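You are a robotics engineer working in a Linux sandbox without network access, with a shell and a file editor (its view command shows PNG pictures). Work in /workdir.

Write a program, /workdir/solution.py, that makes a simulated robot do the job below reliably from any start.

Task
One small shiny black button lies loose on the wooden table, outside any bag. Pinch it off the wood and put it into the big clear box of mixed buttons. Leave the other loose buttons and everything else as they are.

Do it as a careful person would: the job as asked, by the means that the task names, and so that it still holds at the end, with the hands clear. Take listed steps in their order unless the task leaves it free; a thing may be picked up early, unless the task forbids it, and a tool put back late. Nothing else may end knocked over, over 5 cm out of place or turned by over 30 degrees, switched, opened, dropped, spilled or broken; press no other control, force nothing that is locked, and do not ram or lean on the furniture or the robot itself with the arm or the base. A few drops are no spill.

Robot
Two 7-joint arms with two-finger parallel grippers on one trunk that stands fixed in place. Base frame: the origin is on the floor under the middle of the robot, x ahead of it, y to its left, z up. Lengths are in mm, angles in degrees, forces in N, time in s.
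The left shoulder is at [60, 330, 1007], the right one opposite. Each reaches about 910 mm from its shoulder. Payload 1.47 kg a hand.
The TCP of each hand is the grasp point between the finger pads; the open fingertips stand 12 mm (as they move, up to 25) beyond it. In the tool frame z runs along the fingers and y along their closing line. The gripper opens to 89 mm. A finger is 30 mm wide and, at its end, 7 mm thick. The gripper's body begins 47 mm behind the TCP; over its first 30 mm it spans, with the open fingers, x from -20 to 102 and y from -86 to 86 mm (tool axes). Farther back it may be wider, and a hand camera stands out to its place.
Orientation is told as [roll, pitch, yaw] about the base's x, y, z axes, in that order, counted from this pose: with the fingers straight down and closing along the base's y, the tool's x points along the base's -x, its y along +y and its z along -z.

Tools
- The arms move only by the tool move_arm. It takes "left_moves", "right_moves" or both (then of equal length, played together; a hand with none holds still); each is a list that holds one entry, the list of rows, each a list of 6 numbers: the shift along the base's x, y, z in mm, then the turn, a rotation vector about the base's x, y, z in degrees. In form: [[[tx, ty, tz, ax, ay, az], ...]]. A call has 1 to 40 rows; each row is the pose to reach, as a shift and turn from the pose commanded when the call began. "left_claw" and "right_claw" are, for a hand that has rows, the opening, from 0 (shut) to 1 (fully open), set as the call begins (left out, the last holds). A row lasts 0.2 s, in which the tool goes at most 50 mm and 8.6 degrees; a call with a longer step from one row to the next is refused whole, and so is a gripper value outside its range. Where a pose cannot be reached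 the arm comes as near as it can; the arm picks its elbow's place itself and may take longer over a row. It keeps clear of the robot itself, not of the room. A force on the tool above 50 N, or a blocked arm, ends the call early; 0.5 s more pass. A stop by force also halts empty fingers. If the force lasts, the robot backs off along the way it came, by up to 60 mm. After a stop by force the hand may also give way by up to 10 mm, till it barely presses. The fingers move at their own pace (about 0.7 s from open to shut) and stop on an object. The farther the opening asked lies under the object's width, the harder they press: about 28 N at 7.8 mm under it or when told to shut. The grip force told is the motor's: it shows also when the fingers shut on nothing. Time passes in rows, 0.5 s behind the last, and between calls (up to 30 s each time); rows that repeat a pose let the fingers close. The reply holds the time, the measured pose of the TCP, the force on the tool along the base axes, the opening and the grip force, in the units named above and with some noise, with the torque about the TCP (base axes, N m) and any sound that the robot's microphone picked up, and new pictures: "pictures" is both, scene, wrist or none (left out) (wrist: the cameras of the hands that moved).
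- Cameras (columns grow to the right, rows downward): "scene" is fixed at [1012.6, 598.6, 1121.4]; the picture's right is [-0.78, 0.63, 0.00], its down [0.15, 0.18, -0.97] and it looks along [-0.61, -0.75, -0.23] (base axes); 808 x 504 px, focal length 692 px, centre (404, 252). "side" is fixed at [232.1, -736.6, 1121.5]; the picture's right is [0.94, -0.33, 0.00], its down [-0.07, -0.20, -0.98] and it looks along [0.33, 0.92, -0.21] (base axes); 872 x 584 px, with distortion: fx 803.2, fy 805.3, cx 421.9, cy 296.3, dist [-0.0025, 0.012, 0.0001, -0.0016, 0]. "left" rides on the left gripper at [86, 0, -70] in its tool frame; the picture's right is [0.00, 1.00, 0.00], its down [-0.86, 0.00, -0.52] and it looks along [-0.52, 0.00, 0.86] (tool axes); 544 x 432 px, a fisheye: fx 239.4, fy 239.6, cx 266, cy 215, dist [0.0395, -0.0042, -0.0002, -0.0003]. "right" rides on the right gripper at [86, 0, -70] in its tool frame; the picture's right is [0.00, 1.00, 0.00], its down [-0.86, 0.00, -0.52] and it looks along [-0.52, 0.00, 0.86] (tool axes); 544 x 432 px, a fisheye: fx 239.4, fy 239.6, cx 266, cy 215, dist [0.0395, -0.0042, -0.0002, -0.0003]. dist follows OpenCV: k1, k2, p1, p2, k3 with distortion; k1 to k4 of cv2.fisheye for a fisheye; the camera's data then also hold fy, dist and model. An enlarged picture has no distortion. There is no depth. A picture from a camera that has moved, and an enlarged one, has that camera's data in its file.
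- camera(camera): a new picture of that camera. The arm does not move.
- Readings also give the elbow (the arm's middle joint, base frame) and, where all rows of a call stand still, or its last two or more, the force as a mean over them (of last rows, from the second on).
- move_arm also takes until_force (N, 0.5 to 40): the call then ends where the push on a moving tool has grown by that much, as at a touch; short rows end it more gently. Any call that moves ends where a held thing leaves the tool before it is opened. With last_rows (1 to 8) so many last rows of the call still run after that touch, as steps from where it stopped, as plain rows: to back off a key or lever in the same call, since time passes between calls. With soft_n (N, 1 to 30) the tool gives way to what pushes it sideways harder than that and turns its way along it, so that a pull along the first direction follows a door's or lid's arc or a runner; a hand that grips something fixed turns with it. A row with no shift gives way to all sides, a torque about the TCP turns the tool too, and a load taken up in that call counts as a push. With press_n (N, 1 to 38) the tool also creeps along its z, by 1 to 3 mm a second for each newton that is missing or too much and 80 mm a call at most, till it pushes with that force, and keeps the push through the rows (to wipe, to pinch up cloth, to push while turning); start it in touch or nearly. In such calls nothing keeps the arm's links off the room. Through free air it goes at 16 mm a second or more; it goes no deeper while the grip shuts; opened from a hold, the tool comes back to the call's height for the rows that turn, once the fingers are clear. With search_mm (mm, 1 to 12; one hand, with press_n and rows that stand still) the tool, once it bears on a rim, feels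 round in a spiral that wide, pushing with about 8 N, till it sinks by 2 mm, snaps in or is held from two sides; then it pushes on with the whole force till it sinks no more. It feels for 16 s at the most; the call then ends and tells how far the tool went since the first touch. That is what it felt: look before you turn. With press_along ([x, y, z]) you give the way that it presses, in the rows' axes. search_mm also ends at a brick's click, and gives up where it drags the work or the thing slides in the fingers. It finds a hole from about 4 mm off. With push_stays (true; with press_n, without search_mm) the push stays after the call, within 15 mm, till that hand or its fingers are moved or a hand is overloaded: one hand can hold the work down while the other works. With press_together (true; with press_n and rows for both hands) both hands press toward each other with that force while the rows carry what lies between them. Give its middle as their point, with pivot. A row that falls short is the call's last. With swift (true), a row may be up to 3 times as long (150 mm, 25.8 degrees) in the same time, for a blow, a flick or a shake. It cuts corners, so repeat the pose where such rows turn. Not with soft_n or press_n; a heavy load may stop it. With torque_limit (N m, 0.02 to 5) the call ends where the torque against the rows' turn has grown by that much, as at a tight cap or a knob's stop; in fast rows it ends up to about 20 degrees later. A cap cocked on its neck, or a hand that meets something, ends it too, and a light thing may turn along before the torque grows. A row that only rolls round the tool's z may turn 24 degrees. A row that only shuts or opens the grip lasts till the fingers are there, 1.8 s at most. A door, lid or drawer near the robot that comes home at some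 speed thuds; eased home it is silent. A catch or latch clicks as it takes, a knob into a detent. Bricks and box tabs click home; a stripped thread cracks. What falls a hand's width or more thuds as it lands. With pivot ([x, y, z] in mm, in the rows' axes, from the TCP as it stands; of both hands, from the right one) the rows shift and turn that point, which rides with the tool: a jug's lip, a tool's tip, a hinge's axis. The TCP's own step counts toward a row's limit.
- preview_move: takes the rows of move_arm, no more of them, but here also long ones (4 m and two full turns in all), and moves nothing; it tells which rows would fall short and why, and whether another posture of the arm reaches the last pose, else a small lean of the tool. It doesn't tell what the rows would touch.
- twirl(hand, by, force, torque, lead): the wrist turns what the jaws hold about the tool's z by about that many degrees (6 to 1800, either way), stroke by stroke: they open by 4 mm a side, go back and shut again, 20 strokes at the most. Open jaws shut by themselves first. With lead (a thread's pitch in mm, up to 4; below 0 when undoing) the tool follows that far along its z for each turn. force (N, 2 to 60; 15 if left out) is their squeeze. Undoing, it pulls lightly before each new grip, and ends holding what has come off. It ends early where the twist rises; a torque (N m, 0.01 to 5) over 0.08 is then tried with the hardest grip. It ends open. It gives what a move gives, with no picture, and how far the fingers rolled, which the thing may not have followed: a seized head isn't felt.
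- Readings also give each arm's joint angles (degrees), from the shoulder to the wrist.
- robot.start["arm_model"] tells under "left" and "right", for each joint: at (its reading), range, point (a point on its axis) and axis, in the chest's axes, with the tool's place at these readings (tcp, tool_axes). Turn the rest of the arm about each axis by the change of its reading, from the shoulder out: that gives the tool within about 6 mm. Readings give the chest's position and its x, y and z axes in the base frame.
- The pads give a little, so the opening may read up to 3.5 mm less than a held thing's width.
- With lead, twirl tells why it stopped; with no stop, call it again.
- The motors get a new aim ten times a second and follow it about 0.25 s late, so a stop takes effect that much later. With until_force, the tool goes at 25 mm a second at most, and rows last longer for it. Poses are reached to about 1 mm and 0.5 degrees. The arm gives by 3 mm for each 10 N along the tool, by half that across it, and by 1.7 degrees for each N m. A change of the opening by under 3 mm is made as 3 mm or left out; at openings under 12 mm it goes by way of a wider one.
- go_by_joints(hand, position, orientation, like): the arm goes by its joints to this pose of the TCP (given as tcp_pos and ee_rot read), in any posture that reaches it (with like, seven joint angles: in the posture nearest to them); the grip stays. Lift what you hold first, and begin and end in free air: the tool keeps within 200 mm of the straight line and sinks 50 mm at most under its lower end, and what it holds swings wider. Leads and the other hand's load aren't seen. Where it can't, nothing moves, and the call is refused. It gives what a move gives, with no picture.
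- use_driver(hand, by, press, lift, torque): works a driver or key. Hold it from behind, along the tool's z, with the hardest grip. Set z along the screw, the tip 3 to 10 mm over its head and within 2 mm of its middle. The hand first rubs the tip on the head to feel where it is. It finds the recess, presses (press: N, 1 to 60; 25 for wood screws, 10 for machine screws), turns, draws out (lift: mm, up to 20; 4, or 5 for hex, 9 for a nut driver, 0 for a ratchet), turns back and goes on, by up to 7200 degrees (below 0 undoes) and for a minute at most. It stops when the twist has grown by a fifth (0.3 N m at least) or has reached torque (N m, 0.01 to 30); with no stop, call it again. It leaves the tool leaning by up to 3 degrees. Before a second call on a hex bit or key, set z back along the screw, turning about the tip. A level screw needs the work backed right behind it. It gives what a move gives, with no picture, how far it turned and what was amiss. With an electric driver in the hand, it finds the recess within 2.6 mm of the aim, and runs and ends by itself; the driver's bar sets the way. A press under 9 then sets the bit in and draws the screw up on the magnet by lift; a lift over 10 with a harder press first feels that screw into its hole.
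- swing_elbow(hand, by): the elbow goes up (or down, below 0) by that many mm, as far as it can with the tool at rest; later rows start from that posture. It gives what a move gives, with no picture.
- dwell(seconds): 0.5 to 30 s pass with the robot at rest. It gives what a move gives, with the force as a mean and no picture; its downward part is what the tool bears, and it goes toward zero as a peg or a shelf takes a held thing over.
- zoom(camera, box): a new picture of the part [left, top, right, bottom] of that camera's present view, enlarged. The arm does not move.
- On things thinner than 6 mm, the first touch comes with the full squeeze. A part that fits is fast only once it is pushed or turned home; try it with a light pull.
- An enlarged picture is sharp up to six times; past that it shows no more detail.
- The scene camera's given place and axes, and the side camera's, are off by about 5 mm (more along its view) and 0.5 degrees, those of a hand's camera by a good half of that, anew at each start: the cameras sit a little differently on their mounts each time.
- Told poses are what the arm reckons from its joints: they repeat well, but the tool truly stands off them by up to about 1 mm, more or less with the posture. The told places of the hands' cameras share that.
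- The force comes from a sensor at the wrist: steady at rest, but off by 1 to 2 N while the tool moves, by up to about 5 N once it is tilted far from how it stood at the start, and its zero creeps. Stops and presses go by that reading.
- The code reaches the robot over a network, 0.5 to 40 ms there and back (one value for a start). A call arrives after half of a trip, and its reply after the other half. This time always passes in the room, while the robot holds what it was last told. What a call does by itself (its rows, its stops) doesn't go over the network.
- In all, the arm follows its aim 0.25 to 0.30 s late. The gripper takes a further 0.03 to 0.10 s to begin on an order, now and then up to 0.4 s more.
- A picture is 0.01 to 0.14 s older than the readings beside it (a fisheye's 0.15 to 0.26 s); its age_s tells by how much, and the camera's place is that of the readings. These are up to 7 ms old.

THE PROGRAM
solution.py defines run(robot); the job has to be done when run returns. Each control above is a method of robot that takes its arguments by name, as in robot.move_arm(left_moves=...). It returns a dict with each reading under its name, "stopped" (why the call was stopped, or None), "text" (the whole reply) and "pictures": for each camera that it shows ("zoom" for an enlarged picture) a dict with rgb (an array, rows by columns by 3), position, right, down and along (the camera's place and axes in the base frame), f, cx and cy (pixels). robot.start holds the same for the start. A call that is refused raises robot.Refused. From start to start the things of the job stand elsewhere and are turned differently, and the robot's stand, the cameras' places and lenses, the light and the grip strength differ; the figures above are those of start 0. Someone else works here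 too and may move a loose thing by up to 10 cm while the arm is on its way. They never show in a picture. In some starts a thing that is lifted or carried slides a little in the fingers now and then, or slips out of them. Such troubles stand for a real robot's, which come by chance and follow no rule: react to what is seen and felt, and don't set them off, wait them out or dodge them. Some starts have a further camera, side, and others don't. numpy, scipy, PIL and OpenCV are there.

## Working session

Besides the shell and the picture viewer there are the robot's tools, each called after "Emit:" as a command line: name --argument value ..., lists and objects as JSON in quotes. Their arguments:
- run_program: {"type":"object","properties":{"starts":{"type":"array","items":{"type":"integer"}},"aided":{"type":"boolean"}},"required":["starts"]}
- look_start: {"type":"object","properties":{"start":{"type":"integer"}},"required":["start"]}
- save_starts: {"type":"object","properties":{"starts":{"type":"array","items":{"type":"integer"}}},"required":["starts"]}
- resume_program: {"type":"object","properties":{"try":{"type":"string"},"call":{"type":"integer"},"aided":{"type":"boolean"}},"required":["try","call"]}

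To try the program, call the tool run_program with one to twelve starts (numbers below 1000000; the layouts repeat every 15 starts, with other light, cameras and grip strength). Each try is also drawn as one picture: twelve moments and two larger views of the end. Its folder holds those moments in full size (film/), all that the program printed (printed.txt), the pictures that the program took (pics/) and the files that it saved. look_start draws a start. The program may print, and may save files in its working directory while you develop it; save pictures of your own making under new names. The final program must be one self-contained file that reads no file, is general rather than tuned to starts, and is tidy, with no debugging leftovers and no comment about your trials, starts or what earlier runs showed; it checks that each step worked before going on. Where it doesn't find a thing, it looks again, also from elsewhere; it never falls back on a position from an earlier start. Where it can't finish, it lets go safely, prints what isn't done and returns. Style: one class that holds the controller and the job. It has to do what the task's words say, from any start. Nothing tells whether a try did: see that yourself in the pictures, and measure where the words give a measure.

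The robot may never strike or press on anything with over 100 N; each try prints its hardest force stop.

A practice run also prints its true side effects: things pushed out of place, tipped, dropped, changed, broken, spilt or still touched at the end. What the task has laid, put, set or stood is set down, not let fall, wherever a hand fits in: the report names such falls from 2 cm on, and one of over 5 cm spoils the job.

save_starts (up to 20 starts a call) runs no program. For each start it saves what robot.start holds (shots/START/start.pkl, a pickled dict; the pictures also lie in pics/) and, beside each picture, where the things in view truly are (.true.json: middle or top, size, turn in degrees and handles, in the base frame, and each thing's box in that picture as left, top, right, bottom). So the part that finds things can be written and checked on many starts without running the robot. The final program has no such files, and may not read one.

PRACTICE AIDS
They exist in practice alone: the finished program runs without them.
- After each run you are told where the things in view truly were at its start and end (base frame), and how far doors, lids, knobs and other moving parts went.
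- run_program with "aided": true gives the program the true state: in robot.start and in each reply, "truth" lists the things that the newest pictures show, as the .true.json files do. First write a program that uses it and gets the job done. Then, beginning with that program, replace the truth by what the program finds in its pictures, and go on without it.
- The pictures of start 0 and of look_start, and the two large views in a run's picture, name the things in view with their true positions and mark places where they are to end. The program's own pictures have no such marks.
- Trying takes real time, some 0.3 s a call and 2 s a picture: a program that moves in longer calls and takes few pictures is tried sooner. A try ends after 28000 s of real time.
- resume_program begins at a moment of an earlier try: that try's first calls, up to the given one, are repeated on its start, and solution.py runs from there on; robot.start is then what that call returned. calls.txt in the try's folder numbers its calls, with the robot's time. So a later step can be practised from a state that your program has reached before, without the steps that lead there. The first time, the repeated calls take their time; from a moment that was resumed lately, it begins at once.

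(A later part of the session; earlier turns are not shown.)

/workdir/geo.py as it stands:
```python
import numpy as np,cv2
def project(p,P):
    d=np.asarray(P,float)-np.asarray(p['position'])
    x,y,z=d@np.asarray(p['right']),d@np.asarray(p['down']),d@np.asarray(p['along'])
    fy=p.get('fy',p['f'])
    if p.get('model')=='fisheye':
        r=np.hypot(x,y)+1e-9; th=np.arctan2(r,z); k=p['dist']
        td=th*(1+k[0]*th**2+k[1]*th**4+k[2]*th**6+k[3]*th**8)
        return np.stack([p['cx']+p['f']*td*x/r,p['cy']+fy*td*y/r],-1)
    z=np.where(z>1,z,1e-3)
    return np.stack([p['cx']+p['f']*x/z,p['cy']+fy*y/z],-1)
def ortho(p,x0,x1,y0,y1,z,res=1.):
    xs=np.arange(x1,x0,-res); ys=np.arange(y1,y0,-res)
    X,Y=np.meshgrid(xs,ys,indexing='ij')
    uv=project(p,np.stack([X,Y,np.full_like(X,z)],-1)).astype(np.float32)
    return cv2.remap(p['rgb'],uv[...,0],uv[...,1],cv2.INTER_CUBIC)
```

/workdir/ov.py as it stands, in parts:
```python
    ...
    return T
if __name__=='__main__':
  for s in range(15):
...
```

View /workdir/v/o.png

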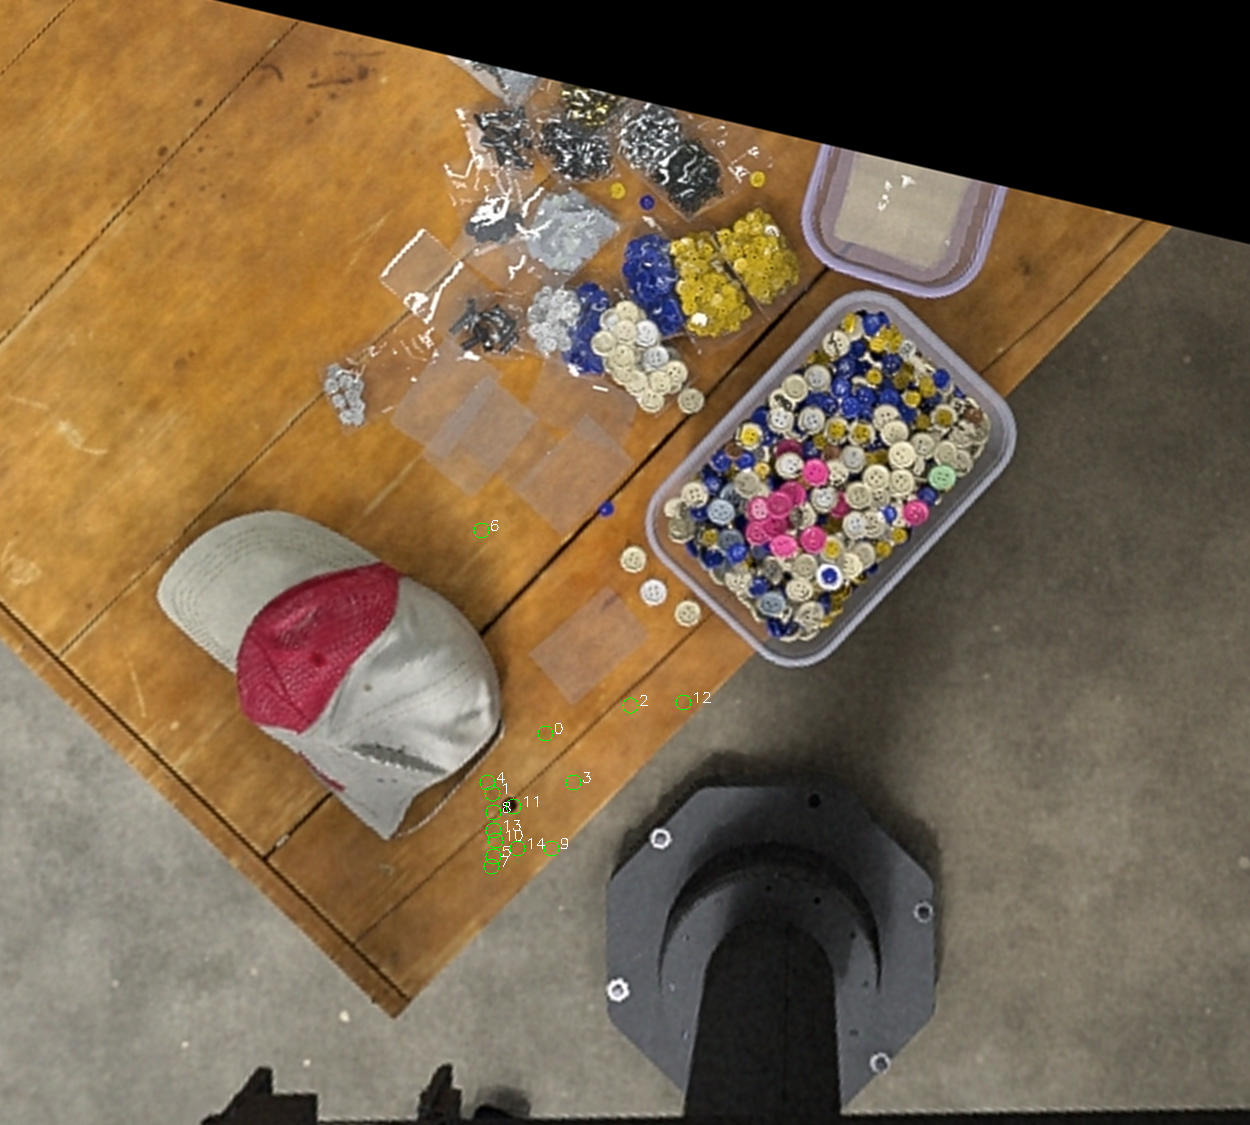

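```bash
cd /workdir; cat > solution.py <<'E'
import numpy as np, pickle, time
from scipy.spatial.transform import Rotation as Rot
from geo import project
E
cat > base.py <<'E'
import numpy as np, pickle, time, cv2
from scipy.spatial.transform import Rotation as Rot
def project(p,P):
    d=np.asarray(P,float)-np.asarray(p['position'])
    x,y,z=d@np.asarray(p['right']),d@np.asarray(p['down']),d@np.asarray(p['along'])
    fy=p.get('fy',p['f'])
    if p.get('model')=='fisheye':
        r=np.hypot(x,y)+1e-9; th=np.arctan2(r,z); k=p['dist']
        td=th*(1+k[0]*th**2+k[1]*th**4+k[2]*th**6+k[3]*th**8)
        return np.stack([p['cx']+p['f']*td*x/r,p['cy']+fy*td*y/r],-1)
    return np.stack([p['cx']+p['f']*x/z,p['cy']+fy*y/z],-1)
class X:
    def __init__(s,r): s.r=r; s.s=r.start; s.log=[]
    def call(s,n,tag='',**k):
        o=getattr(s.r,n)(**k)
        if 'left_tcp_pos' in o: s.s=o
        s.log.append((tag,n,k,o))
        print(len(s.log),tag,n,o.get('time_s'),o.get('stopped'),o.get('left_tcp_pos'),o.get('left_ee_rot'),o.get('left_contact_force'),o.get('left_gripper_width'),o.get('left_gripper_force'))
        return o
    def rows(s,h,p,rot,step=45):
        d=np.array(p,float)-s.s[h+'_tcp_pos']
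        rv=(Rot.from_euler('xyz',rot,degrees=True)*Rot.from_euler('xyz',s.s[h+'_ee_rot'],degrees=True).inv()).as_rotvec(degrees=True)
        n=int(max(1,np.ceil(np.linalg.norm(d)/step),np.ceil(np.linalg.norm(rv)/8)))
        return [[(np.r_[d,rv]*(i+1)/n).tolist() for i in range(n)]]
    def go(s,p,rot,h='left',step=45,tag='',**k):
        return s.call('move_arm',tag,**{h+'_moves':s.rows(h,p,rot,step)},**k)
    def rel(s,d,n=1,tag='',**k):
        return s.call('move_arm',tag,left_moves=[[[d[0]*(i+1)/n,d[1]*(i+1)/n,d[2]*(i+1)/n,0,0,0] for i in range(n)]],**k)
    def zoomat(s,P,half,tag='',cam='left'):
        p=s.call('camera',tag,camera=cam)['pictures'][cam]
        u,v=project(p,P)
        return s.call('zoom',tag,camera=cam,box=[int(u-half),int(v-half),int(u+half),int(v+half)])
    def save(s): pickle.dump(s.log,open('log.pkl','wb'))
E
cat base.py > solution.py; cat >> solution.py <<'E'
def run(robot):
    x=X(robot)
    T=robot.start['truth']; print(T if not isinstance(T,list) else T[:2])
    if isinstance(T,dict): T=T['things']
    b=np.array(T[0]['centre']); box=np.array([t for t in T if t['name']=='button box'][0]['centre'])
    o=x.call('zoom',camera='left',box=[130,80,400,300]); print(o['text']); print({k:(v if k!='rgb' else v.shape) for k,v in o['pictures']['zoom'].items()})
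    x.zoomat(b,40)
    x.go([400,-280,1100],[0,0,0],h='right')
    x.go(b+[0,0,160],[0,0,-44],left_claw=0.28)
    x.zoomat(b,45)
    x.go(b+[0,0,60],[0,0,-44])
    x.zoomat(b,60)
    x.zoomat(b,60,cam='side')
    # touch heights
    q=b+[-30,0,0]
    for w in (40,25,18,12,0):
        x.go(q+[0,0,36],[0,0,-44],left_claw=w/89)
        x.rel([0,0,0],3)
        o=x.rel([0,0,-20],20,until_force=3,tag=f'touch{w}'); print(o['text'])
        x.call('dwell',seconds=0.5)
    x.go(b+[0,0,45],[0,0,-44],left_claw=25/89)
    o=x.rel([0,0,-28],14,until_force=3)
    x.zoomat(b,60); x.zoomat(b,60,cam='side')
    o=x.rel([0,0,1],1)
    o=x.rel([0,0,0],4,left_claw=0); print(o['text'])
    x.zoomat(b,60); x.zoomat(b,60,cam='side')
    o=x.rel([0,0,30],3); print(o['text'])
    x.zoomat(np.array(x.s['left_tcp_pos'])-[0,0,22],45)
    x.rel([0,0,120],4)
    d=np.array([np.cos(np.radians(-44)),np.sin(np.radians(-44)),0])
    t=box-60*d; t[2]=900
    o=x.call('preview_move',left_moves=x.rows('left',t,[0,0,-44])); print(o)
    x.go(t,[0,0,-44],pictures='both')
    x.zoomat(t-[0,0,100],100)
    o=x.rel([0,0,-110],22,until_force=3); print(o['text'])
    x.zoomat(np.array(x.s['left_tcp_pos'])-[0,0,22],60); x.zoomat(np.array(x.s['left_tcp_pos'])-[0,0,22],80,cam='side')
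    x.rel([0,0,2],1)
    o=x.rel([0,0,0],3,left_claw=0.25); print(o['text'])
    c=np.array(x.s['left_tcp_pos'])-[0,0,25]
    x.zoomat(c,60)
    x.rel([0,0,50],3)
    x.zoomat(c,60)
    x.rel([0,0,100],3)
    x.save()
E
```

```text
(no output)
```

Emit:
run_program --starts '[0]' --aided true

```text
start 0: the program ran to its end; ended at 59 s after 65 calls; force stops 0; side effects: none; picture: runs/002_start0/film.png
truly, at the start (base frame, mm): small button middle [443.0, 164.0, 741.0], turned 13.0 degrees; button box middle [652.0, -70.0, 779.0], turned -44.0 degrees; baseball cap middle [507.0, 317.0, 768.0]; zip bag middle [511.0, 124.0, 740.0]; large button middle [554.0, 71.0, 742.0], turned 12.0 degrees; large button middle [581.0, 87.0, 742.0], turned -28.0 degrees; large button middle [538.0, 44.0, 742.0], turned 52.0 degrees; small button middle [621.0, 109.0, 741.0], turned 79.0 degrees; zip bag middle [649.0, 133.0, 741.0]; zip bag middle [681.0, 209.0, 741.0]; zip bag middle [681.0, 191.0, 740.0]; zip bag middle [713.0, 235.0, 742.0]
truly, at the end (base frame, mm): small button middle [444.0, 164.0, 741.0], turned 13.0 degrees; button box middle [652.0, -70.0, 779.0], turned -44.0 degrees; large button middle [538.0, 44.0, 742.0], turned 52.0 degrees; large button middle [554.0, 71.0, 742.0], turned 12.0 degrees; large button middle [581.0, 87.0, 742.0], turned -28.0 degrees; large button middle [708.0, 40.0, 742.0], turned 110.0 degrees; small button middle [621.0, 109.0, 741.0], turned 79.0 degrees; bag of large cream buttons middle [751.0, 84.0, 753.0], turned -45.0 degrees; zip bag middle [649.0, 133.0, 741.0]; zip bag middle [705.0, 124.0, 743.0]; zip bag middle [511.0, 124.0, 740.0]; bag of small yellow buttons middle [807.0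, 39.0, 752.0], turned -45.0 degrees; bag of small yellow buttons middle [822.0, -20.0, 749.0], turned -45.0 degrees; bag of blue buttons middle [769.0, 117.0, 746.0], turned -45.0 degrees; bag of blue buttons middle [806.0, 68.0, 748.0], turned -45.0 degrees; zip bag middle [681.0, 191.0, 740.0]
t_tcp_pos: [609.2, -27.6, 804.8]
left_ee_rot: [-0.1, -0.1, -44.2]
left_contact_force: [-0.2, 0.5, 1.4]
left_wrist_torque: [-0.05, -0.03, 0.0]
left_gripper_width: 0.0
left_gripper_force: 22.2
left_joint angles: [173.2, -79.1, -97.7, 71.2, -77.1, 86.3, -161.0]
left_elbow: [353.1, 312.9, 1056.1]
right_tcp_pos: [400.7, -279.1, 1099.9]
right_ee_rot: [0.0, -0.1, 0.1]
right_contact_force: [-0.1, 0.0, -0.1]
right_wrist_torque: [0.0, -0.01, 0.0]
right_gripper_width: 88.9
right_gripper_force: 0.2
right_joint angles: [38.9, -28.3, -22.5, 119.4, -10.5, 87.0, -160.6]
right_elbow: [-2.0, -406.0, 1288.0]
left joints allow a turn about the tool's z of: [10.0, -330.0]
chest position: [0.0, 0.0, 1007.0]
chest axes: [[1.0, 0.0, 0.0001], [0.0, 1.0, 0.0], [-0.0001, 0.0, 1.0]]
stopped in row 21 (left hand): the force on the tool changed by as much as was asked; the commanded pose now lies on the row's line, as far along as the tool got
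54  camera None None None None None None None
55  zoom None None None None None None None
56  camera None None None None None None None
57  zoom None None None None None None None
58  move_arm 55.3 None [609.3, -27.9, 807.2] [-0.1, -0.1, -44.2] [0.0, 0.6, 0.1] 0.0 22.9
59  move_arm 56.7 None [609.4, -28.0, 807.4] [-0.1, -0.1, -44.2] [0.4, 0.7, 1.7] 21.4 0.1
time_s: 56.7
left_tcp_pos: [609.4, -28.0, 807.4]
left_ee_rot: [-0.1, -0.1, -44.2]
left_contact_force: [0.4, 0.7, 1.7]
left_mean force: [0.23, 0.67, 1.05]
left_wrist_torque: [-0.06, 0.03, 0.0]
left_gripper_width: 21.4
left_gripper_force: 0.1
left_joint angles: [173.2, -78.9, -97.5, 71.1, -77.0, 86.5, -161.0]
left_elbow: [353.0, 313.1, 1056.9]
right_tcp_pos: [400.7, -279.1, 1099.9]
right_ee_rot: [0.0, -0.1, 0.1]
right_contact_force: [-0.1, 0.1, -0.2]
right_mean force: [-0.03, 0.05, -0.17]
right_wrist_torque: [-0.02, 0.0, -0.01]
right_gripper_width: 88.9
right_gripper_force: 0.0
right_joint angles: [38.9, -28.3, -22.5, 119.4, -10.5, 87.0, -160.6]
right_elbow: [-2.0, -406.0, 1288.0]
left joints allow a turn about the tool's z of: [10.0, -330.0]
chest position: [0.1, 0.0, 1007.0]
chest axes: [[1.0, 0.0, 0.0], [0.0, 1.0, 0.0], [0.0, 0.0, 1.0]]
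60  camera None None None None None None None
61  zoom None None None None None None None
62  move_arm 57.9 None [608.9, -28.2, 856.4] [-0.1, -0.1, -44.2] [0.0, 0.0, -0.2] 21.8 0.1
63  camera None None None None None None None
64  zoom None None None None None None None
65  move_arm 58.9 None [609.8, -27.1, 900.9] [-0.1, 0.0, -43.7] [-0.1, 0.4, -0.1] 21.8 0.0
```

```bash
cd /workdir; ls runs/002_start0 runs/002_start0/pics | head -80; grep -E '^[0-9]+ ' runs/002_start0/printed.txt | grep -v 'None None None'; head -8 runs/002_start0/printed.txt | cut -c1-900
```

```text
runs/002_start0:
calls.txt
film
film.png
log.pkl
pics
printed.txt
solution.py

runs/002_start0/pics:
000_left.json
000_left.png
000_right.json
000_right.png
000_scene.json
000_scene.png
000_side.json
000_side.png
001_zoom.json
001_zoom.png
002_left.json
002_left.png
003_zoom.json
003_zoom.png
006_left.json
006_left.png
007_zoom.json
007_zoom.png
010_left.json
010_left.png
011_zoom.json
011_zoom.png
012_side.json
012_side.png
013_zoom.json
013_zoom.png
042_left.json
042_left.png
043_zoom.json
043_zoom.png
044_side.json
044_side.png
045_zoom.json
045_zoom.png
048_left.json
048_left.png
049_zoom.json
049_zoom.png
050_side.json
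050_side.png
051_zoom.json
051_zoom.png
053_left.json
053_left.png
054_zoom.json
054_zoom.png
057_left.json
057_left.png
057_scene.json
057_scene.png
058_left.json
058_left.png
059_zoom.json
059_zoom.png
061_left.json
061_left.png
062_zoom.json
062_zoom.png
063_side.json
063_side.png
064_zoom.json
064_zoom.png
068_left.json
068_left.png
069_zoom.json
069_zoom.png
071_left.json
071_left.png
072_zoom.json
072_zoom.png
4  move_arm 2.4 None [405.4, 223.1, 1070.1] [0.2, -0.1, 0.0] [0.3, 0.1, -0.4] 88.9 0.1
5  move_arm 4.2 None [443.2, 163.5, 900.8] [0.1, 0.2, -44.2] [0.6, 0.0, 0.1] 25.0 0.0
8  move_arm 5.6 None [442.4, 164.8, 800.8] [0.0, 0.0, -43.6] [0.1, 0.1, 0.1] 25.0 0.1
13  move_arm 6.5 None [413.1, 164.0, 777.8] [0.1, -0.1, -44.1] [0.0, 0.2, -0.5] 39.8 0.0
14  move_arm 7.6 None [413.1, 163.7, 777.9] [0.0, -0.1, -44.1] [0.2, 0.2, -0.2] 39.8 0.0
15 touch40 move_arm 11.2 stopped in row 15 (left hand): the force on the tool changed by as much as was asked; the commanded pose now lies on the row's line, as far along as the tool got [413.0, 163.8, 764.5] [0.0, -0.1, -44.1] [0.0, 0.2, 0.4] 39.8 0.1
16  dwell 12.2 None [413.0, 163.8, 764.5] [0.0, -0.1, -44.1] [0.0, 0.2, 0.3] 39.8 0.0
17  move_arm 13.5 None [413.1, 163.7, 776.6] [0.0, -0.1, -44.1] [0.1, -0.1, -0.2] 25.0 0.1
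18  move_arm 14.6 None [413.1, 163.7, 776.6] [0.0, -0.1, -44.1] [0.1, -0.1, -0.3] 25.0 0.0
19 touch25 move_arm 17.8 stopped in row 14 (left hand): the force on the tool changed by as much as was asked; the commanded pose now lies on the row's line, as far along as the tool got [413.2, 164.0, 765.3] [0.0, 0.0, -44.1] [0.5, 0.0, 0.0] 25.0 0.1
20  dwell 18.9 None [413.2, 164.0, 765.3] [0.0, -0.1, -44.1] [0.4, 0.0, 0.0] 25.0 0.0
21  move_arm 20.1 None [413.1, 164.1, 777.0] [0.0, -0.1, -44.1] [0.1, 0.2, -0.3] 17.6 0.0
22  move_arm 21.3 None [413.1, 164.1, 777.0] [0.0, -0.1, -44.1] [0.2, 0.3, -0.2] 17.6 0.1
23 touch18 move_arm 24.4 stopped in row 13 (left hand): the force on the tool changed by as much as was asked; the commanded pose now lies on the row's line, as far along as the tool got [413.2, 164.1, 765.5] [0.0, 0.0, -44.1] [0.1, 0.3, 0.3] 17.6 0.0
24  dwell 25.5 None [413.3, 164.0, 765.5] [0.0, 0.0, -44.1] [0.1, 0.3, 0.2] 17.6 0.1
25  move_arm 26.2 None [412.8, 164.3, 776.4] [0.0, -0.1, -44.1] [-0.2, 0.2, -0.2] 11.7 0.2
26  move_arm 27.4 None [412.9, 164.2, 776.2] [0.0, 0.0, -44.1] [-0.1, 0.1, -0.2] 11.7 0.0
27 touch12 move_arm 30.6 stopped in row 13 (left hand): the force on the tool changed by as much as was asked; the commanded pose now lies on the row's line, as far along as the tool got [412.8, 164.2, 765.4] [0.0, 0.0, -44.1] [-0.2, 0.0, -0.2] 11.7 0.0
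28  dwell 31.6 None [412.9, 164.2, 765.5] [0.0, 0.0, -44.1] [0.0, 0.2, -0.4] 11.7 0.1
29  move_arm 32.8 None [412.7, 163.4, 777.2] [0.0, 0.0, -43.6] [-0.2, 0.5, 0.0] 0.0 22.5
30  move_arm 34.0 None [412.7, 163.4, 777.1] [0.0, 0.0, -43.6] [-0.1, 0.4, 0.0] 0.0 23.3
31 touch0 move_arm 37.3 stopped in row 14 (left hand): the force on the tool changed by as much as was asked; the commanded pose now lies on the row's line, as far along as the tool got [412.8, 163.4, 764.3] [0.0, 0.0, -43.6] [0.5, 0.5, 0.5] 0.0 22.9
32  dwell 38.3 None [412.8, 163.5, 764.3] [0.0, 0.0, -43.6] [0.4, 0.4, 0.7] 0.0 22.6
33  move_arm 39.6 None [443.2, 164.4, 786.2] [-0.1, 0.0, -44.2] [0.0, 0.6, -0.1] 25.0 0.1
34  move_arm 42.5 stopped in row 12 (left hand): the force on the tool changed by as much as was asked; the commanded pose now lies on the row's line, as far along as the tool got [443.3, 164.3, 765.6] [-0.1, 0.0, -44.2] [0.0, 0.7, 0.0] 25.0 0.1
39  move_arm 43.4 None [443.4, 164.2, 766.5] [-0.1, 0.0, -44.2] [0.2, 0.5, 0.0] 25.0 0.1
40  move_arm 45.1 None [443.4, 164.4, 767.2] [-0.1, 0.0, -44.2] [-0.1, 0.9, 2.4] 0.0 22.3
45  move_arm 46.1 stopped in row 3 (left hand): the held thing left the tool; the commanded pose is now the measured one [443.0, 164.2, 789.2] [-0.1, -0.1, -44.2] [-0.1, 0.3, -0.2] 0.0 22.0
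48  move_arm 47.5 None [442.6, 163.9, 909.3] [0.0, -0.1, -44.2] [0.1, 0.0, 0.1] 0.0 23.1
50  move_arm 49.6 None [608.0, -28.3, 899.7] [-0.2, -0.1, -44.2] [-0.2, 0.1, 0.1] 0.0 22.6
53  move_arm 54.5 stopped in row 21 (left hand): the force on the tool changed by as much as was asked; the commanded pose now lies on the row's line, as far along as the tool got [609.2, -27.6, 804.8] [-0.1, -0.1, -44.2] [-0.2, 0.5, 1.4] 0.0 22.2
58  move_arm 55.3 None [609.3, -27.9, 807.2] [-0.1, -0.1, -44.2] [0.0, 0.6, 0.1] 0.0 22.9
59  move_arm 56.7 None [609.4, -28.0, 807.4] [-0.1, -0.1, -44.2] [0.4, 0.7, 1.7] 21.4 0.1
62  move_arm 57.9 None [608.9, -28.2, 856.4] [-0.1, -0.1, -44.2] [0.0, 0.0, -0.2] 21.8 0.1
65  move_arm 58.9 None [609.8, -27.1, 900.9] [-0.1, 0.0, -43.7] [-0.1, 0.4, -0.1] 21.8 0.0
[{'name': 'small button', 'centre': [443.0, 164.0, 741.0], 'size': [12.0, 12.0, 3.0], 'yaw': 13.0, 'tilt': 0, 'foot_top_z': [740.0, 743.0]}, {'name': 'button box', 'centre': [652.0, -70.0, 779.0], 'size': [262.0, 178.0, 78.0], 'yaw': -44.0, 'tilt': 0, 'foot_top_z': [740.0, 818.0]}]
1  zoom None None None None None None None
1.62 times; it has an f, cx and cy of its own
{'position': array([ 319.8,  223.5, 1140.8]), 'right': array([-0.001 ,  1.    ,  0.0028]), 'down': array([ 8.557e-01, -6.000e-04,  5.175e-01]), 'along': array([ 0.5175,  0.0029, -0.8557]), 'f': 389.0, 'cx': 274.3, 'cy': 328.2, 'age_s': 0.206, 'rgb': (544, 544, 3)}
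2  camera None None None None None None None
3  zoom None None None None None None None
4  move_arm 2.4 None [405.4, 223.1, 1070.1] [0.2, -0.1, 0.0] [0.3, 0.1, -0.4] 88.9 0.1
5  move_arm 4.2 None [443.2, 163.5, 900.8] [0.1, 0.2, -44.2] [0.6, 0.0, 0.1] 25.0 0.0
```

View /workdir/runs/002_start0/film.png

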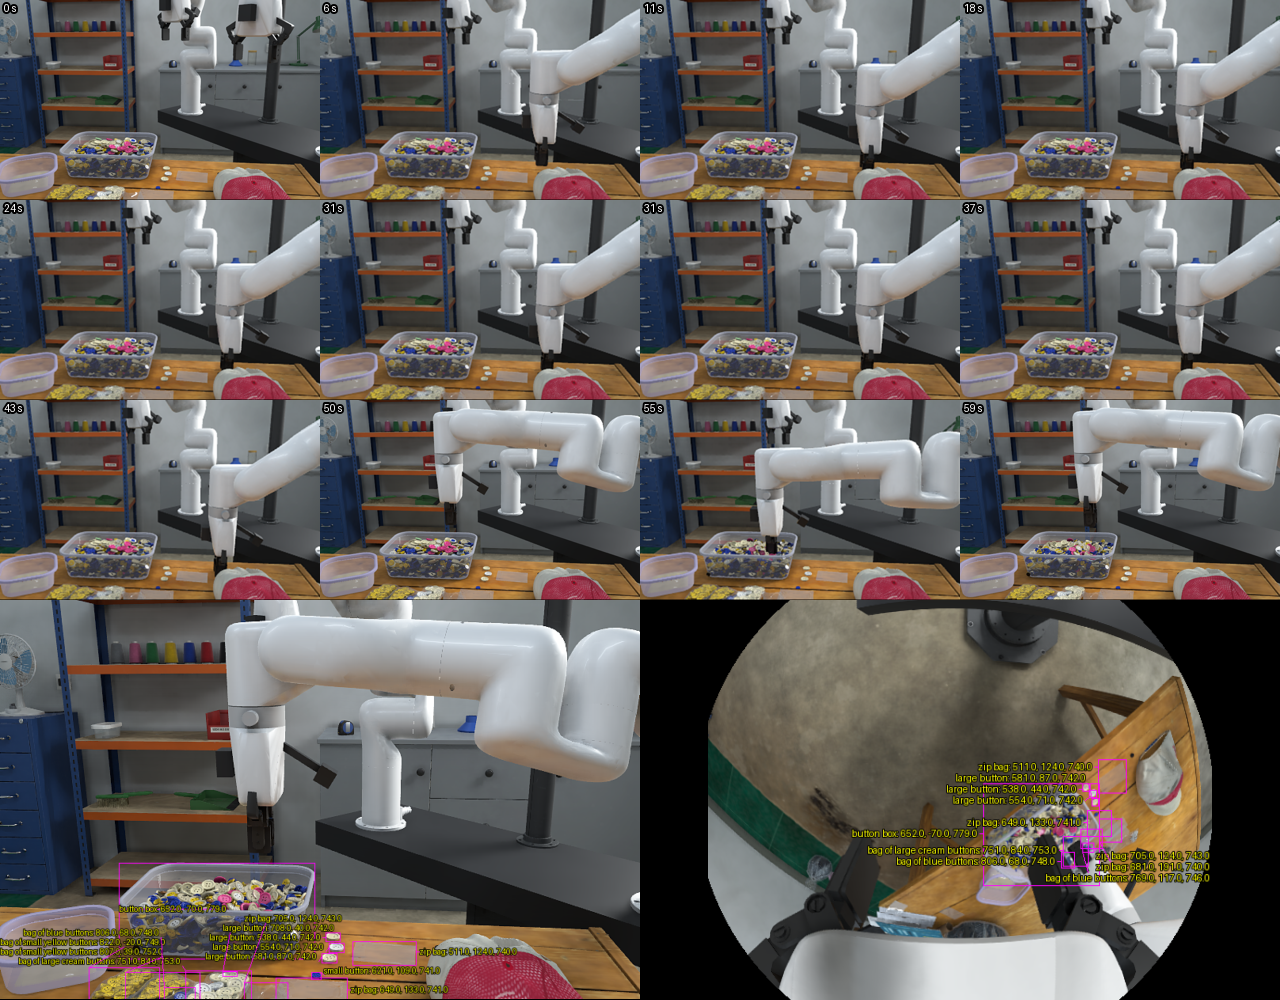

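```bash
cd /workdir; cat > mont.py <<'E'
import sys,cv2,numpy as np,os
def mont(fs,out,cols=4,W=480):
    ims=[]
    for f in fs:
        im=cv2.imread(f) if isinstance(f,str) else f
        s=W/max(im.shape[:2]); im=cv2.resize(im,None,fx=s,fy=s,interpolation=cv2.INTER_AREA)
        c=np.zeros((W,W,3),np.uint8); c[:im.shape[0],:im.shape[1]]=im[:W,:W]
        if isinstance(f,str): cv2.putText(c,os.path.basename(f)[:-4],(5,18),0,.6,(0,255,255),2)
        ims.append(c)
    while len(ims)%cols: ims.append(ims[0]*0)
    cv2.imwrite(out,np.vstack([np.hstack(ims[i:i+cols]) for i in range(0,len(ims),cols)]))
if __name__=='__main__': mont(sys.argv[4:],sys.argv[1],int(sys.argv[2]),int(sys.argv[3]))
E
python3 mont.py v/m.png 4 450 runs/002_start0/pics/0{01,03,07,11,13,43,45,49,51,54,59,62}_zoom.png
```

```text
(no output)
```

View /workdir/v/m.png

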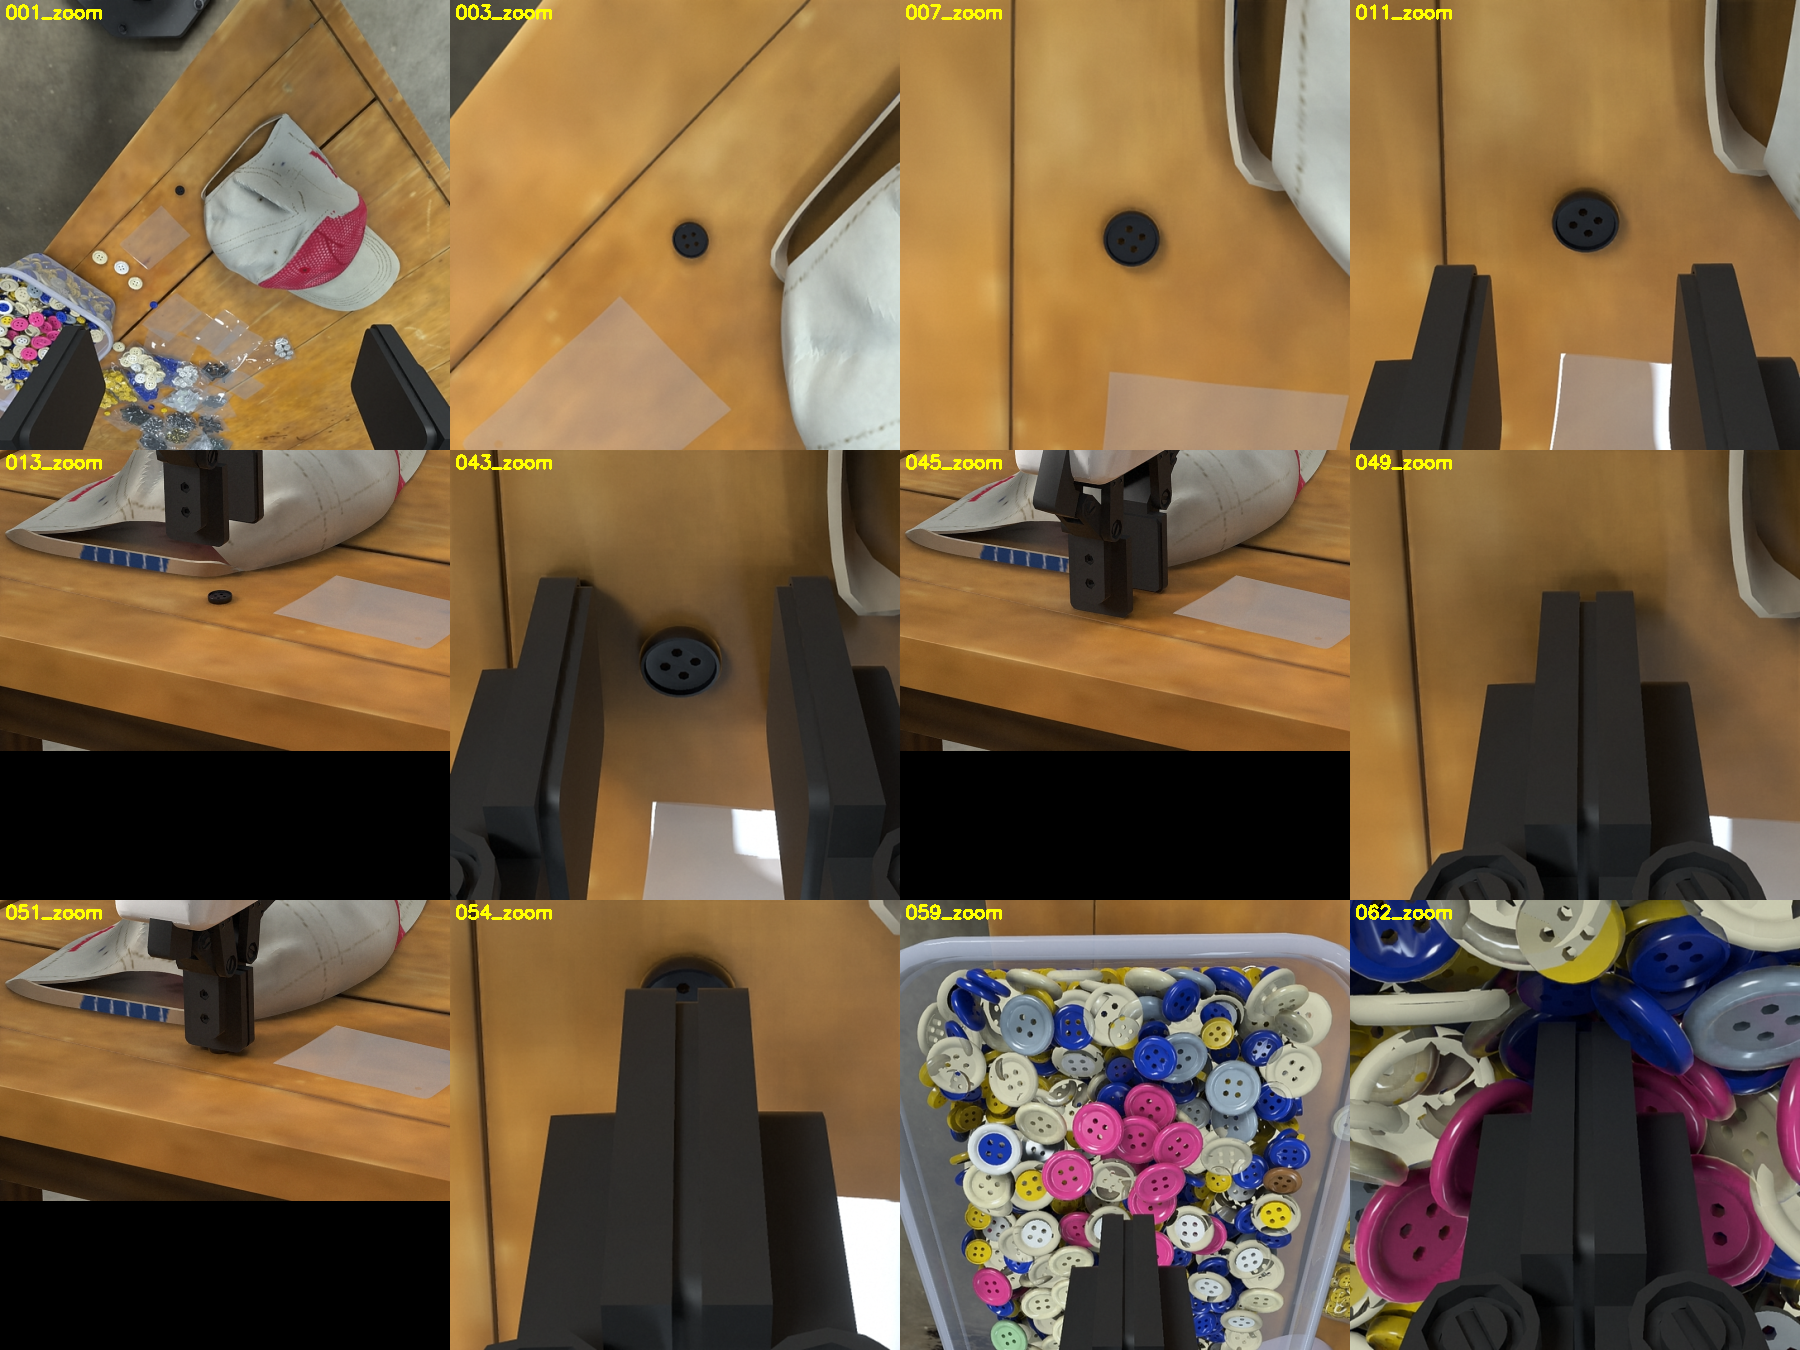

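```bash
cd /workdir; cat base.py > solution.py; cat >> solution.py <<'E'
def run(robot):
    x=X(robot)
    T=robot.start['truth']
    b=np.array(T[0]['centre']); box=np.array([t for t in T if t['name']=='button box'][0]['centre'])
    x.go([400,-280,1100],[0,0,0],h='right')
    x.go(b+[0,0,160],[0,0,-44],left_claw=0.25)
    x.go(b+[0,0,60],[0,0,-44])
    for name,dz,k,claw in [('z0',0,{},0),('z-.5',-.5,{},0),('z-1',-1,{},0),('p3',0,dict(press_n=3),0),('p6',0,dict(press_n=6),0),('z-.5 c9',-.5,{},9/89),('z-.5 c6',-.5,{},6/89),('z.4',.4,{},0)]:
        x.go(b+[0,0,34],[0,0,-44],left_claw=22/89)
        o=x.rel([0,0,-15],10,until_force=3,tag=name)
        o=x.rel([0,0,dz],1,**k)
        o=x.rel([0,0,0],4,left_claw=claw,tag='close',**k)
        o=x.rel([0,0,8],3,tag='LIFT')
        x.zoomat(np.array(x.s['left_tcp_pos'])-[0,0,22],45)
        o=x.rel([0,0,-7],3)
        o=x.rel([0,0,0],3,left_claw=22/89)
        o=x.call('camera',camera='left'); 
        c=[t for t in o['truth'] if t['name']=='small button']; print(c)
    x.save()
E
```

```text
(no output)
```

Emit:
run_program --starts '[0]' --aided true

```text
start 0: the program ran to its end; ended at 78 s after 83 calls; force stops 0; side effects: none; picture: runs/003_start0/film.png
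truly, at the start (base frame, mm): small button middle [443.0, 164.0, 741.0], turned 13.0 degrees; button box middle [652.0, -70.0, 779.0], turned -44.0 degrees; baseball cap middle [507.0, 317.0, 768.0]; zip bag middle [511.0, 124.0, 740.0]; large button middle [554.0, 71.0, 742.0], turned 12.0 degrees; large button middle [581.0, 87.0, 742.0], turned -28.0 degrees; large button middle [538.0, 44.0, 742.0], turned 52.0 degrees; small button middle [621.0, 109.0, 741.0], turned 79.0 degrees; zip bag middle [649.0, 133.0, 741.0]; zip bag middle [681.0, 209.0, 741.0]; zip bag middle [681.0, 191.0, 740.0]; zip bag middle [713.0, 235.0, 742.0]
truly, at the end (base frame, mm): small button middle [441.0, 165.0, 741.0], turned 7.0 degrees; button box middle [652.0, -70.0, 779.0], turned -44.0 degrees; zip bag middle [511.0, 124.0, 740.0]; large button middle [554.0, 71.0, 742.0], turned 12.0 degrees; large button middle [538.0, 44.0, 742.0], turned 52.0 degrees; baseball cap middle [507.0, 317.0, 768.0]; large button middle [581.0, 87.0, 742.0], turned -28.0 degrees; small button middle [621.0, 109.0, 741.0], turned 79.0 degrees; zip bag middle [649.0, 133.0, 741.0]; zip bag middle [681.0, 191.0, 740.0]; zip bag middle [681.0, 209.0, 741.0]; zip bag middle [705.0, 124.0, 743.0]; zip bag middle [713.0, 235.0, 742.0]; large button middle [708.0, 40.0, 742.0], turned 110.0 degrees; bag of a few white buttons middle [732.0, 285.0, 743.0], turned -45.0 degrees; bag of large cream buttons middle [751.0, 84.0, 753.0], turned -45.0 degrees
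 12.0, 3.0], 'yaw': 79.0, 'tilt': 0, 'foot_top_z': [740.0, 743.0]}]
64  move_arm 60.9 None [443.1, 163.6, 775.1] [0.0, 0.0, -44.0] [-0.3, 0.4, -0.4] 21.8 0.0
65 z-.5 c6 move_arm 63.1 stopped in row 8 (left hand): the force on the tool changed by as much as was asked; the commanded pose now lies on the row's line, as far along as the tool got [442.9, 163.3, 765.5] [0.0, 0.0, -44.0] [0.3, 0.3, 0.1] 21.8 0.1
66  move_arm 63.8 None [442.8, 163.3, 765.5] [-0.1, 0.0, -44.0] [0.3, 0.4, 0.0] 21.8 0.1
67 close move_arm 65.4 None [442.5, 164.0, 765.5] [0.0, 0.0, -44.0] [0.0, 0.0, 0.1] 11.7 16.4
68 LIFT move_arm 66.5 None [442.7, 164.0, 772.8] [0.1, -0.1, -44.0] [0.0, 0.2, -0.6] 11.7 16.4
69  camera None None None None None None None
70  zoom None None None None None None None
71  move_arm 67.7 None [442.8, 163.6, 766.0] [0.0, -0.1, -44.0] [-0.2, 0.2, 0.2] 11.7 16.4
72  move_arm 69.1 None [442.8, 163.6, 766.0] [0.0, -0.1, -44.0] [-0.2, 0.2, 0.3] 21.8 0.1
73  camera None None None None None None None
[{'name': 'small button', 'centre': [441.0, 165.0, 741.0], 'size': [12.0, 12.0, 3.0], 'yaw': 7.0, 'tilt': 0, 'foot_top_z': [740.0, 743.0]}, {'name': 'small button', 'centre': [621.0, 109.0, 741.0], 'size': [12.0, 12.0, 3.0], 'yaw': 79.0, 'tilt': 0, 'foot_top_z': [740.0, 743.0]}]
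74  move_arm 69.8 None [443.1, 164.5, 775.2] [0.0, -0.1, -44.0] [-0.2, 0.2, 0.0] 21.8 0.1
75 z.4 move_arm 72.0 stopped in row 8 (left hand): the force on the tool changed by as much as was asked; the commanded pose now lies on the row's line, as far along as the tool got [443.0, 164.1, 765.3] [0.0, 0.0, -44.0] [-0.2, 0.2, 0.3] 21.8 0.1
76  move_arm 72.8 None [442.9, 164.1, 765.3] [0.0, -0.1, -44.0] [-0.1, 0.3, 0.4] 21.8 0.0
77 close move_arm 74.3 None [442.9, 164.1, 765.3] [0.0, -0.1, -44.0] [-0.2, 0.3, 0.2] 11.7 28.1
78 LIFT move_arm 75.5 None [442.6, 164.1, 773.7] [0.0, -0.1, -44.0] [-0.3, 0.1, 0.1] 11.7 27.6
79  camera None None None None None None None
80  zoom None None None None None None None
81  move_arm 76.7 None [442.7, 163.9, 766.5] [0.0, -0.1, -44.0] [-0.3, 0.1, 0.1] 11.7 28.0
82  move_arm 78.0 None [442.7, 163.9, 766.5] [0.0, -0.1, -44.0] [-0.2, 0.0, 0.1] 21.4 0.0
83  camera None None None None None None None
[{'name': 'small button', 'centre': [441.0, 165.0, 741.0], 'size': [12.0, 12.0, 3.0], 'yaw': 7.0, 'tilt': 0, 'foot_top_z': [740.0, 743.0]}, {'name': 'small button', 'centre': [621.0, 109.0, 741.0], 'size': [12.0, 12.0, 3.0], 'yaw': 79.0, 'tilt': 0, 'foot_top_z': [740.0, 743.0]}]
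```

```bash
cd /workdir; grep -E '^[0-9]+ ' runs/003_start0/printed.txt | grep -v 'None None None' | sed 's/stopped in row.*got/STOP/'; python3 mont.py v/m.png 4 400 runs/003_start0/pics/*_zoom.png
```

```text
1  move_arm 2.4 None [405.4, 223.3, 1070.1] [0.2, -0.1, 0.0] [0.0, -0.1, 0.0] 88.9 0.1
2  move_arm 4.1 None [442.2, 163.6, 900.8] [0.0, 0.2, -43.9] [0.3, 0.1, 0.2] 21.4 0.0
3  move_arm 5.4 None [443.6, 164.3, 801.2] [0.0, 0.1, -43.9] [0.1, 0.0, -0.1] 21.4 0.0
4  move_arm 6.2 None [443.0, 163.6, 774.8] [0.0, 0.0, -44.3] [0.0, 0.2, 0.2] 21.4 0.2
5 z0 move_arm 8.3 STOP [443.3, 163.6, 765.6] [0.0, 0.0, -44.3] [0.0, 0.3, 0.0] 21.4 0.0
6  move_arm 9.1 None [443.2, 163.6, 765.6] [0.0, 0.0, -44.3] [0.1, 0.2, -0.1] 21.4 0.1
7 close move_arm 10.6 None [443.2, 163.5, 765.9] [0.0, 0.0, -44.3] [0.2, 0.1, 0.8] 12.1 27.9
8 LIFT move_arm 11.8 None [442.9, 163.7, 772.6] [0.0, 0.0, -44.3] [-0.1, 0.2, -0.2] 12.1 27.6
11  move_arm 13.0 None [443.1, 163.9, 766.7] [0.0, 0.0, -44.3] [0.1, 0.2, 0.2] 12.1 28.4
12  move_arm 14.3 None [443.1, 163.9, 766.7] [0.0, 0.0, -44.3] [-0.1, 0.3, 0.0] 21.8 0.0
14  move_arm 15.1 None [442.7, 164.0, 774.4] [0.0, 0.0, -43.8] [0.0, 0.3, -0.3] 21.8 0.0
15 z-.5 move_arm 17.3 STOP [443.1, 163.9, 765.4] [0.0, 0.0, -43.8] [-0.2, 0.6, 0.3] 21.8 0.1
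16  move_arm 18.0 None [443.0, 163.9, 765.4] [0.0, 0.0, -43.8] [-0.1, 0.5, 0.2] 21.8 0.1
17 close move_arm 19.8 None [443.3, 163.7, 765.3] [0.0, -0.1, -43.8] [0.8, 0.6, 2.9] 11.7 27.9
18 LIFT move_arm 20.9 None [443.6, 163.8, 773.3] [0.0, 0.0, -43.8] [-0.1, 0.4, -0.4] 11.7 28.0
21  move_arm 22.1 None [443.1, 164.3, 765.9] [0.0, 0.0, -43.8] [0.1, 0.2, -0.1] 11.7 28.5
22  move_arm 23.5 None [443.1, 164.3, 765.9] [0.0, 0.0, -43.8] [0.1, 0.1, -0.2] 21.4 0.0
24  move_arm 24.2 None [442.2, 163.7, 775.2] [0.0, 0.0, -43.8] [0.0, 0.1, -0.3] 21.4 0.1
25 z-1 move_arm 26.5 STOP [442.6, 163.3, 765.3] [0.0, 0.0, -43.8] [-0.1, 0.7, 0.3] 21.4 0.0
26  move_arm 27.2 None [442.6, 163.3, 765.2] [0.0, 0.0, -43.8] [-0.6, 1.4, 2.8] 21.4 0.2
27 close move_arm 28.9 None [442.9, 163.3, 765.2] [0.1, 0.0, -44.3] [-0.4, 1.0, 3.1] 11.7 27.9
28 LIFT move_arm 30.1 None [442.4, 163.5, 772.8] [0.1, 0.0, -44.3] [-0.1, 0.1, -0.5] 11.7 27.8
31  move_arm 31.3 None [442.5, 163.5, 765.7] [0.0, 0.0, -44.3] [-0.2, 0.2, -0.3] 11.7 28.3
32  move_arm 32.6 None [442.5, 163.4, 765.7] [0.0, 0.0, -44.3] [-0.3, 0.2, -0.3] 21.4 0.1
34  move_arm 33.4 None [443.2, 164.8, 774.7] [0.0, 0.0, -43.8] [0.2, 0.6, -0.4] 21.4 0.0
35 p3 move_arm 35.6 STOP [443.3, 164.3, 765.4] [0.0, 0.0, -43.8] [0.1, 0.5, 0.3] 21.4 0.0
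36  move_arm 36.3 None [443.3, 164.3, 765.3] [0.1, 0.0, -43.8] [-0.6, 1.3, 2.8] 21.4 0.4
37 close move_arm 38.0 None [443.4, 164.0, 765.2] [0.1, 0.0, -43.8] [-0.2, 1.3, 3.2] 11.7 27.9
38 LIFT move_arm 39.2 None [443.5, 163.9, 771.8] [0.2, 0.0, -43.8] [0.0, 0.4, -0.4] 11.7 27.6
41  move_arm 40.4 None [443.6, 164.1, 765.4] [0.1, 0.0, -43.8] [-0.3, 0.3, -0.1] 11.7 28.1
42  move_arm 41.7 None [443.7, 164.1, 765.4] [0.1, 0.0, -43.8] [-0.3, 0.1, 0.2] 21.4 0.1
44  move_arm 42.5 None [443.2, 164.6, 774.7] [0.2, 0.0, -43.7] [0.1, 0.5, -0.4] 21.4 0.0
45 p6 move_arm 44.7 STOP [442.8, 164.0, 765.4] [0.1, 0.0, -43.8] [0.1, 0.4, 0.1] 21.4 0.0
46  move_arm 45.5 None [442.8, 164.0, 765.4] [0.1, 0.0, -43.8] [-1.5, 1.9, 5.4] 21.4 0.1
47 close move_arm 47.4 None [444.0, 164.0, 765.4] [0.0, -0.2, -44.1] [1.0, 1.2, 4.2] 11.7 28.1
48 LIFT move_arm 48.6 None [442.9, 164.0, 770.6] [-0.1, -0.1, -44.1] [-0.1, 0.2, 0.2] 11.7 28.2
51  move_arm 49.8 None [443.1, 164.1, 765.4] [-0.1, -0.1, -44.1] [-0.4, 1.3, 2.7] 11.7 28.0
52  move_arm 51.1 None [442.9, 163.6, 765.4] [-0.1, -0.1, -44.1] [-1.0, 0.3, 3.0] 21.4 0.1
54  move_arm 51.9 None [442.4, 164.7, 773.9] [-0.1, 0.0, -44.1] [0.4, 0.8, -0.1] 21.4 0.0
55 z-.5 c9 move_arm 53.9 STOP [442.7, 164.2, 765.4] [-0.1, 0.0, -44.1] [0.2, 0.2, 0.1] 21.4 0.1
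56  move_arm 54.7 None [442.6, 164.2, 765.4] [-0.1, -0.1, -44.1] [0.3, 0.3, 0.2] 21.4 0.0
57 close move_arm 56.4 None [442.6, 163.7, 765.3] [0.0, 0.0, -44.1] [-0.7, 0.3, 2.8] 11.7 18.1
58 LIFT move_arm 57.6 None [443.1, 164.8, 772.4] [0.0, 0.0, -44.0] [0.0, 0.0, -0.4] 11.7 18.1
61  move_arm 58.8 None [443.0, 164.9, 765.4] [-0.1, 0.0, -44.0] [0.1, 0.2, -0.4] 11.7 18.6
62  move_arm 60.1 None [443.0, 164.9, 765.4] [-0.1, 0.0, -44.0] [0.1, 0.3, -0.4] 21.8 0.1
64  move_arm 60.9 None [443.1, 163.6, 775.1] [0.0, 0.0, -44.0] [-0.3, 0.4, -0.4] 21.8 0.0
65 z-.5 c6 move_arm 63.1 STOP [442.9, 163.3, 765.5] [0.0, 0.0, -44.0] [0.3, 0.3, 0.1] 21.8 0.1
66  move_arm 63.8 None [442.8, 163.3, 765.5] [-0.1, 0.0, -44.0] [0.3, 0.4, 0.0] 21.8 0.1
67 close move_arm 65.4 None [442.5, 164.0, 765.5] [0.0, 0.0, -44.0] [0.0, 0.0, 0.1] 11.7 16.4
68 LIFT move_arm 66.5 None [442.7, 164.0, 772.8] [0.1, -0.1, -44.0] [0.0, 0.2, -0.6] 11.7 16.4
71  move_arm 67.7 None [442.8, 163.6, 766.0] [0.0, -0.1, -44.0] [-0.2, 0.2, 0.2] 11.7 16.4
72  move_arm 69.1 None [442.8, 163.6, 766.0] [0.0, -0.1, -44.0] [-0.2, 0.2, 0.3] 21.8 0.1
74  move_arm 69.8 None [443.1, 164.5, 775.2] [0.0, -0.1, -44.0] [-0.2, 0.2, 0.0] 21.8 0.1
75 z.4 move_arm 72.0 STOP [443.0, 164.1, 765.3] [0.0, 0.0, -44.0] [-0.2, 0.2, 0.3] 21.8 0.1
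76  move_arm 72.8 None [442.9, 164.1, 765.3] [0.0, -0.1, -44.0] [-0.1, 0.3, 0.4] 21.8 0.0
77 close move_arm 74.3 None [442.9, 164.1, 765.3] [0.0, -0.1, -44.0] [-0.2, 0.3, 0.2] 11.7 28.1
78 LIFT move_arm 75.5 None [442.6, 164.1, 773.7] [0.0, -0.1, -44.0] [-0.3, 0.1, 0.1] 11.7 27.6
81  move_arm 76.7 None [442.7, 163.9, 766.5] [0.0, -0.1, -44.0] [-0.3, 0.1, 0.1] 11.7 28.0
82  move_arm 78.0 None [442.7, 163.9, 766.5] [0.0, -0.1, -44.0] [-0.2, 0.0, 0.1] 21.4 0.0
```

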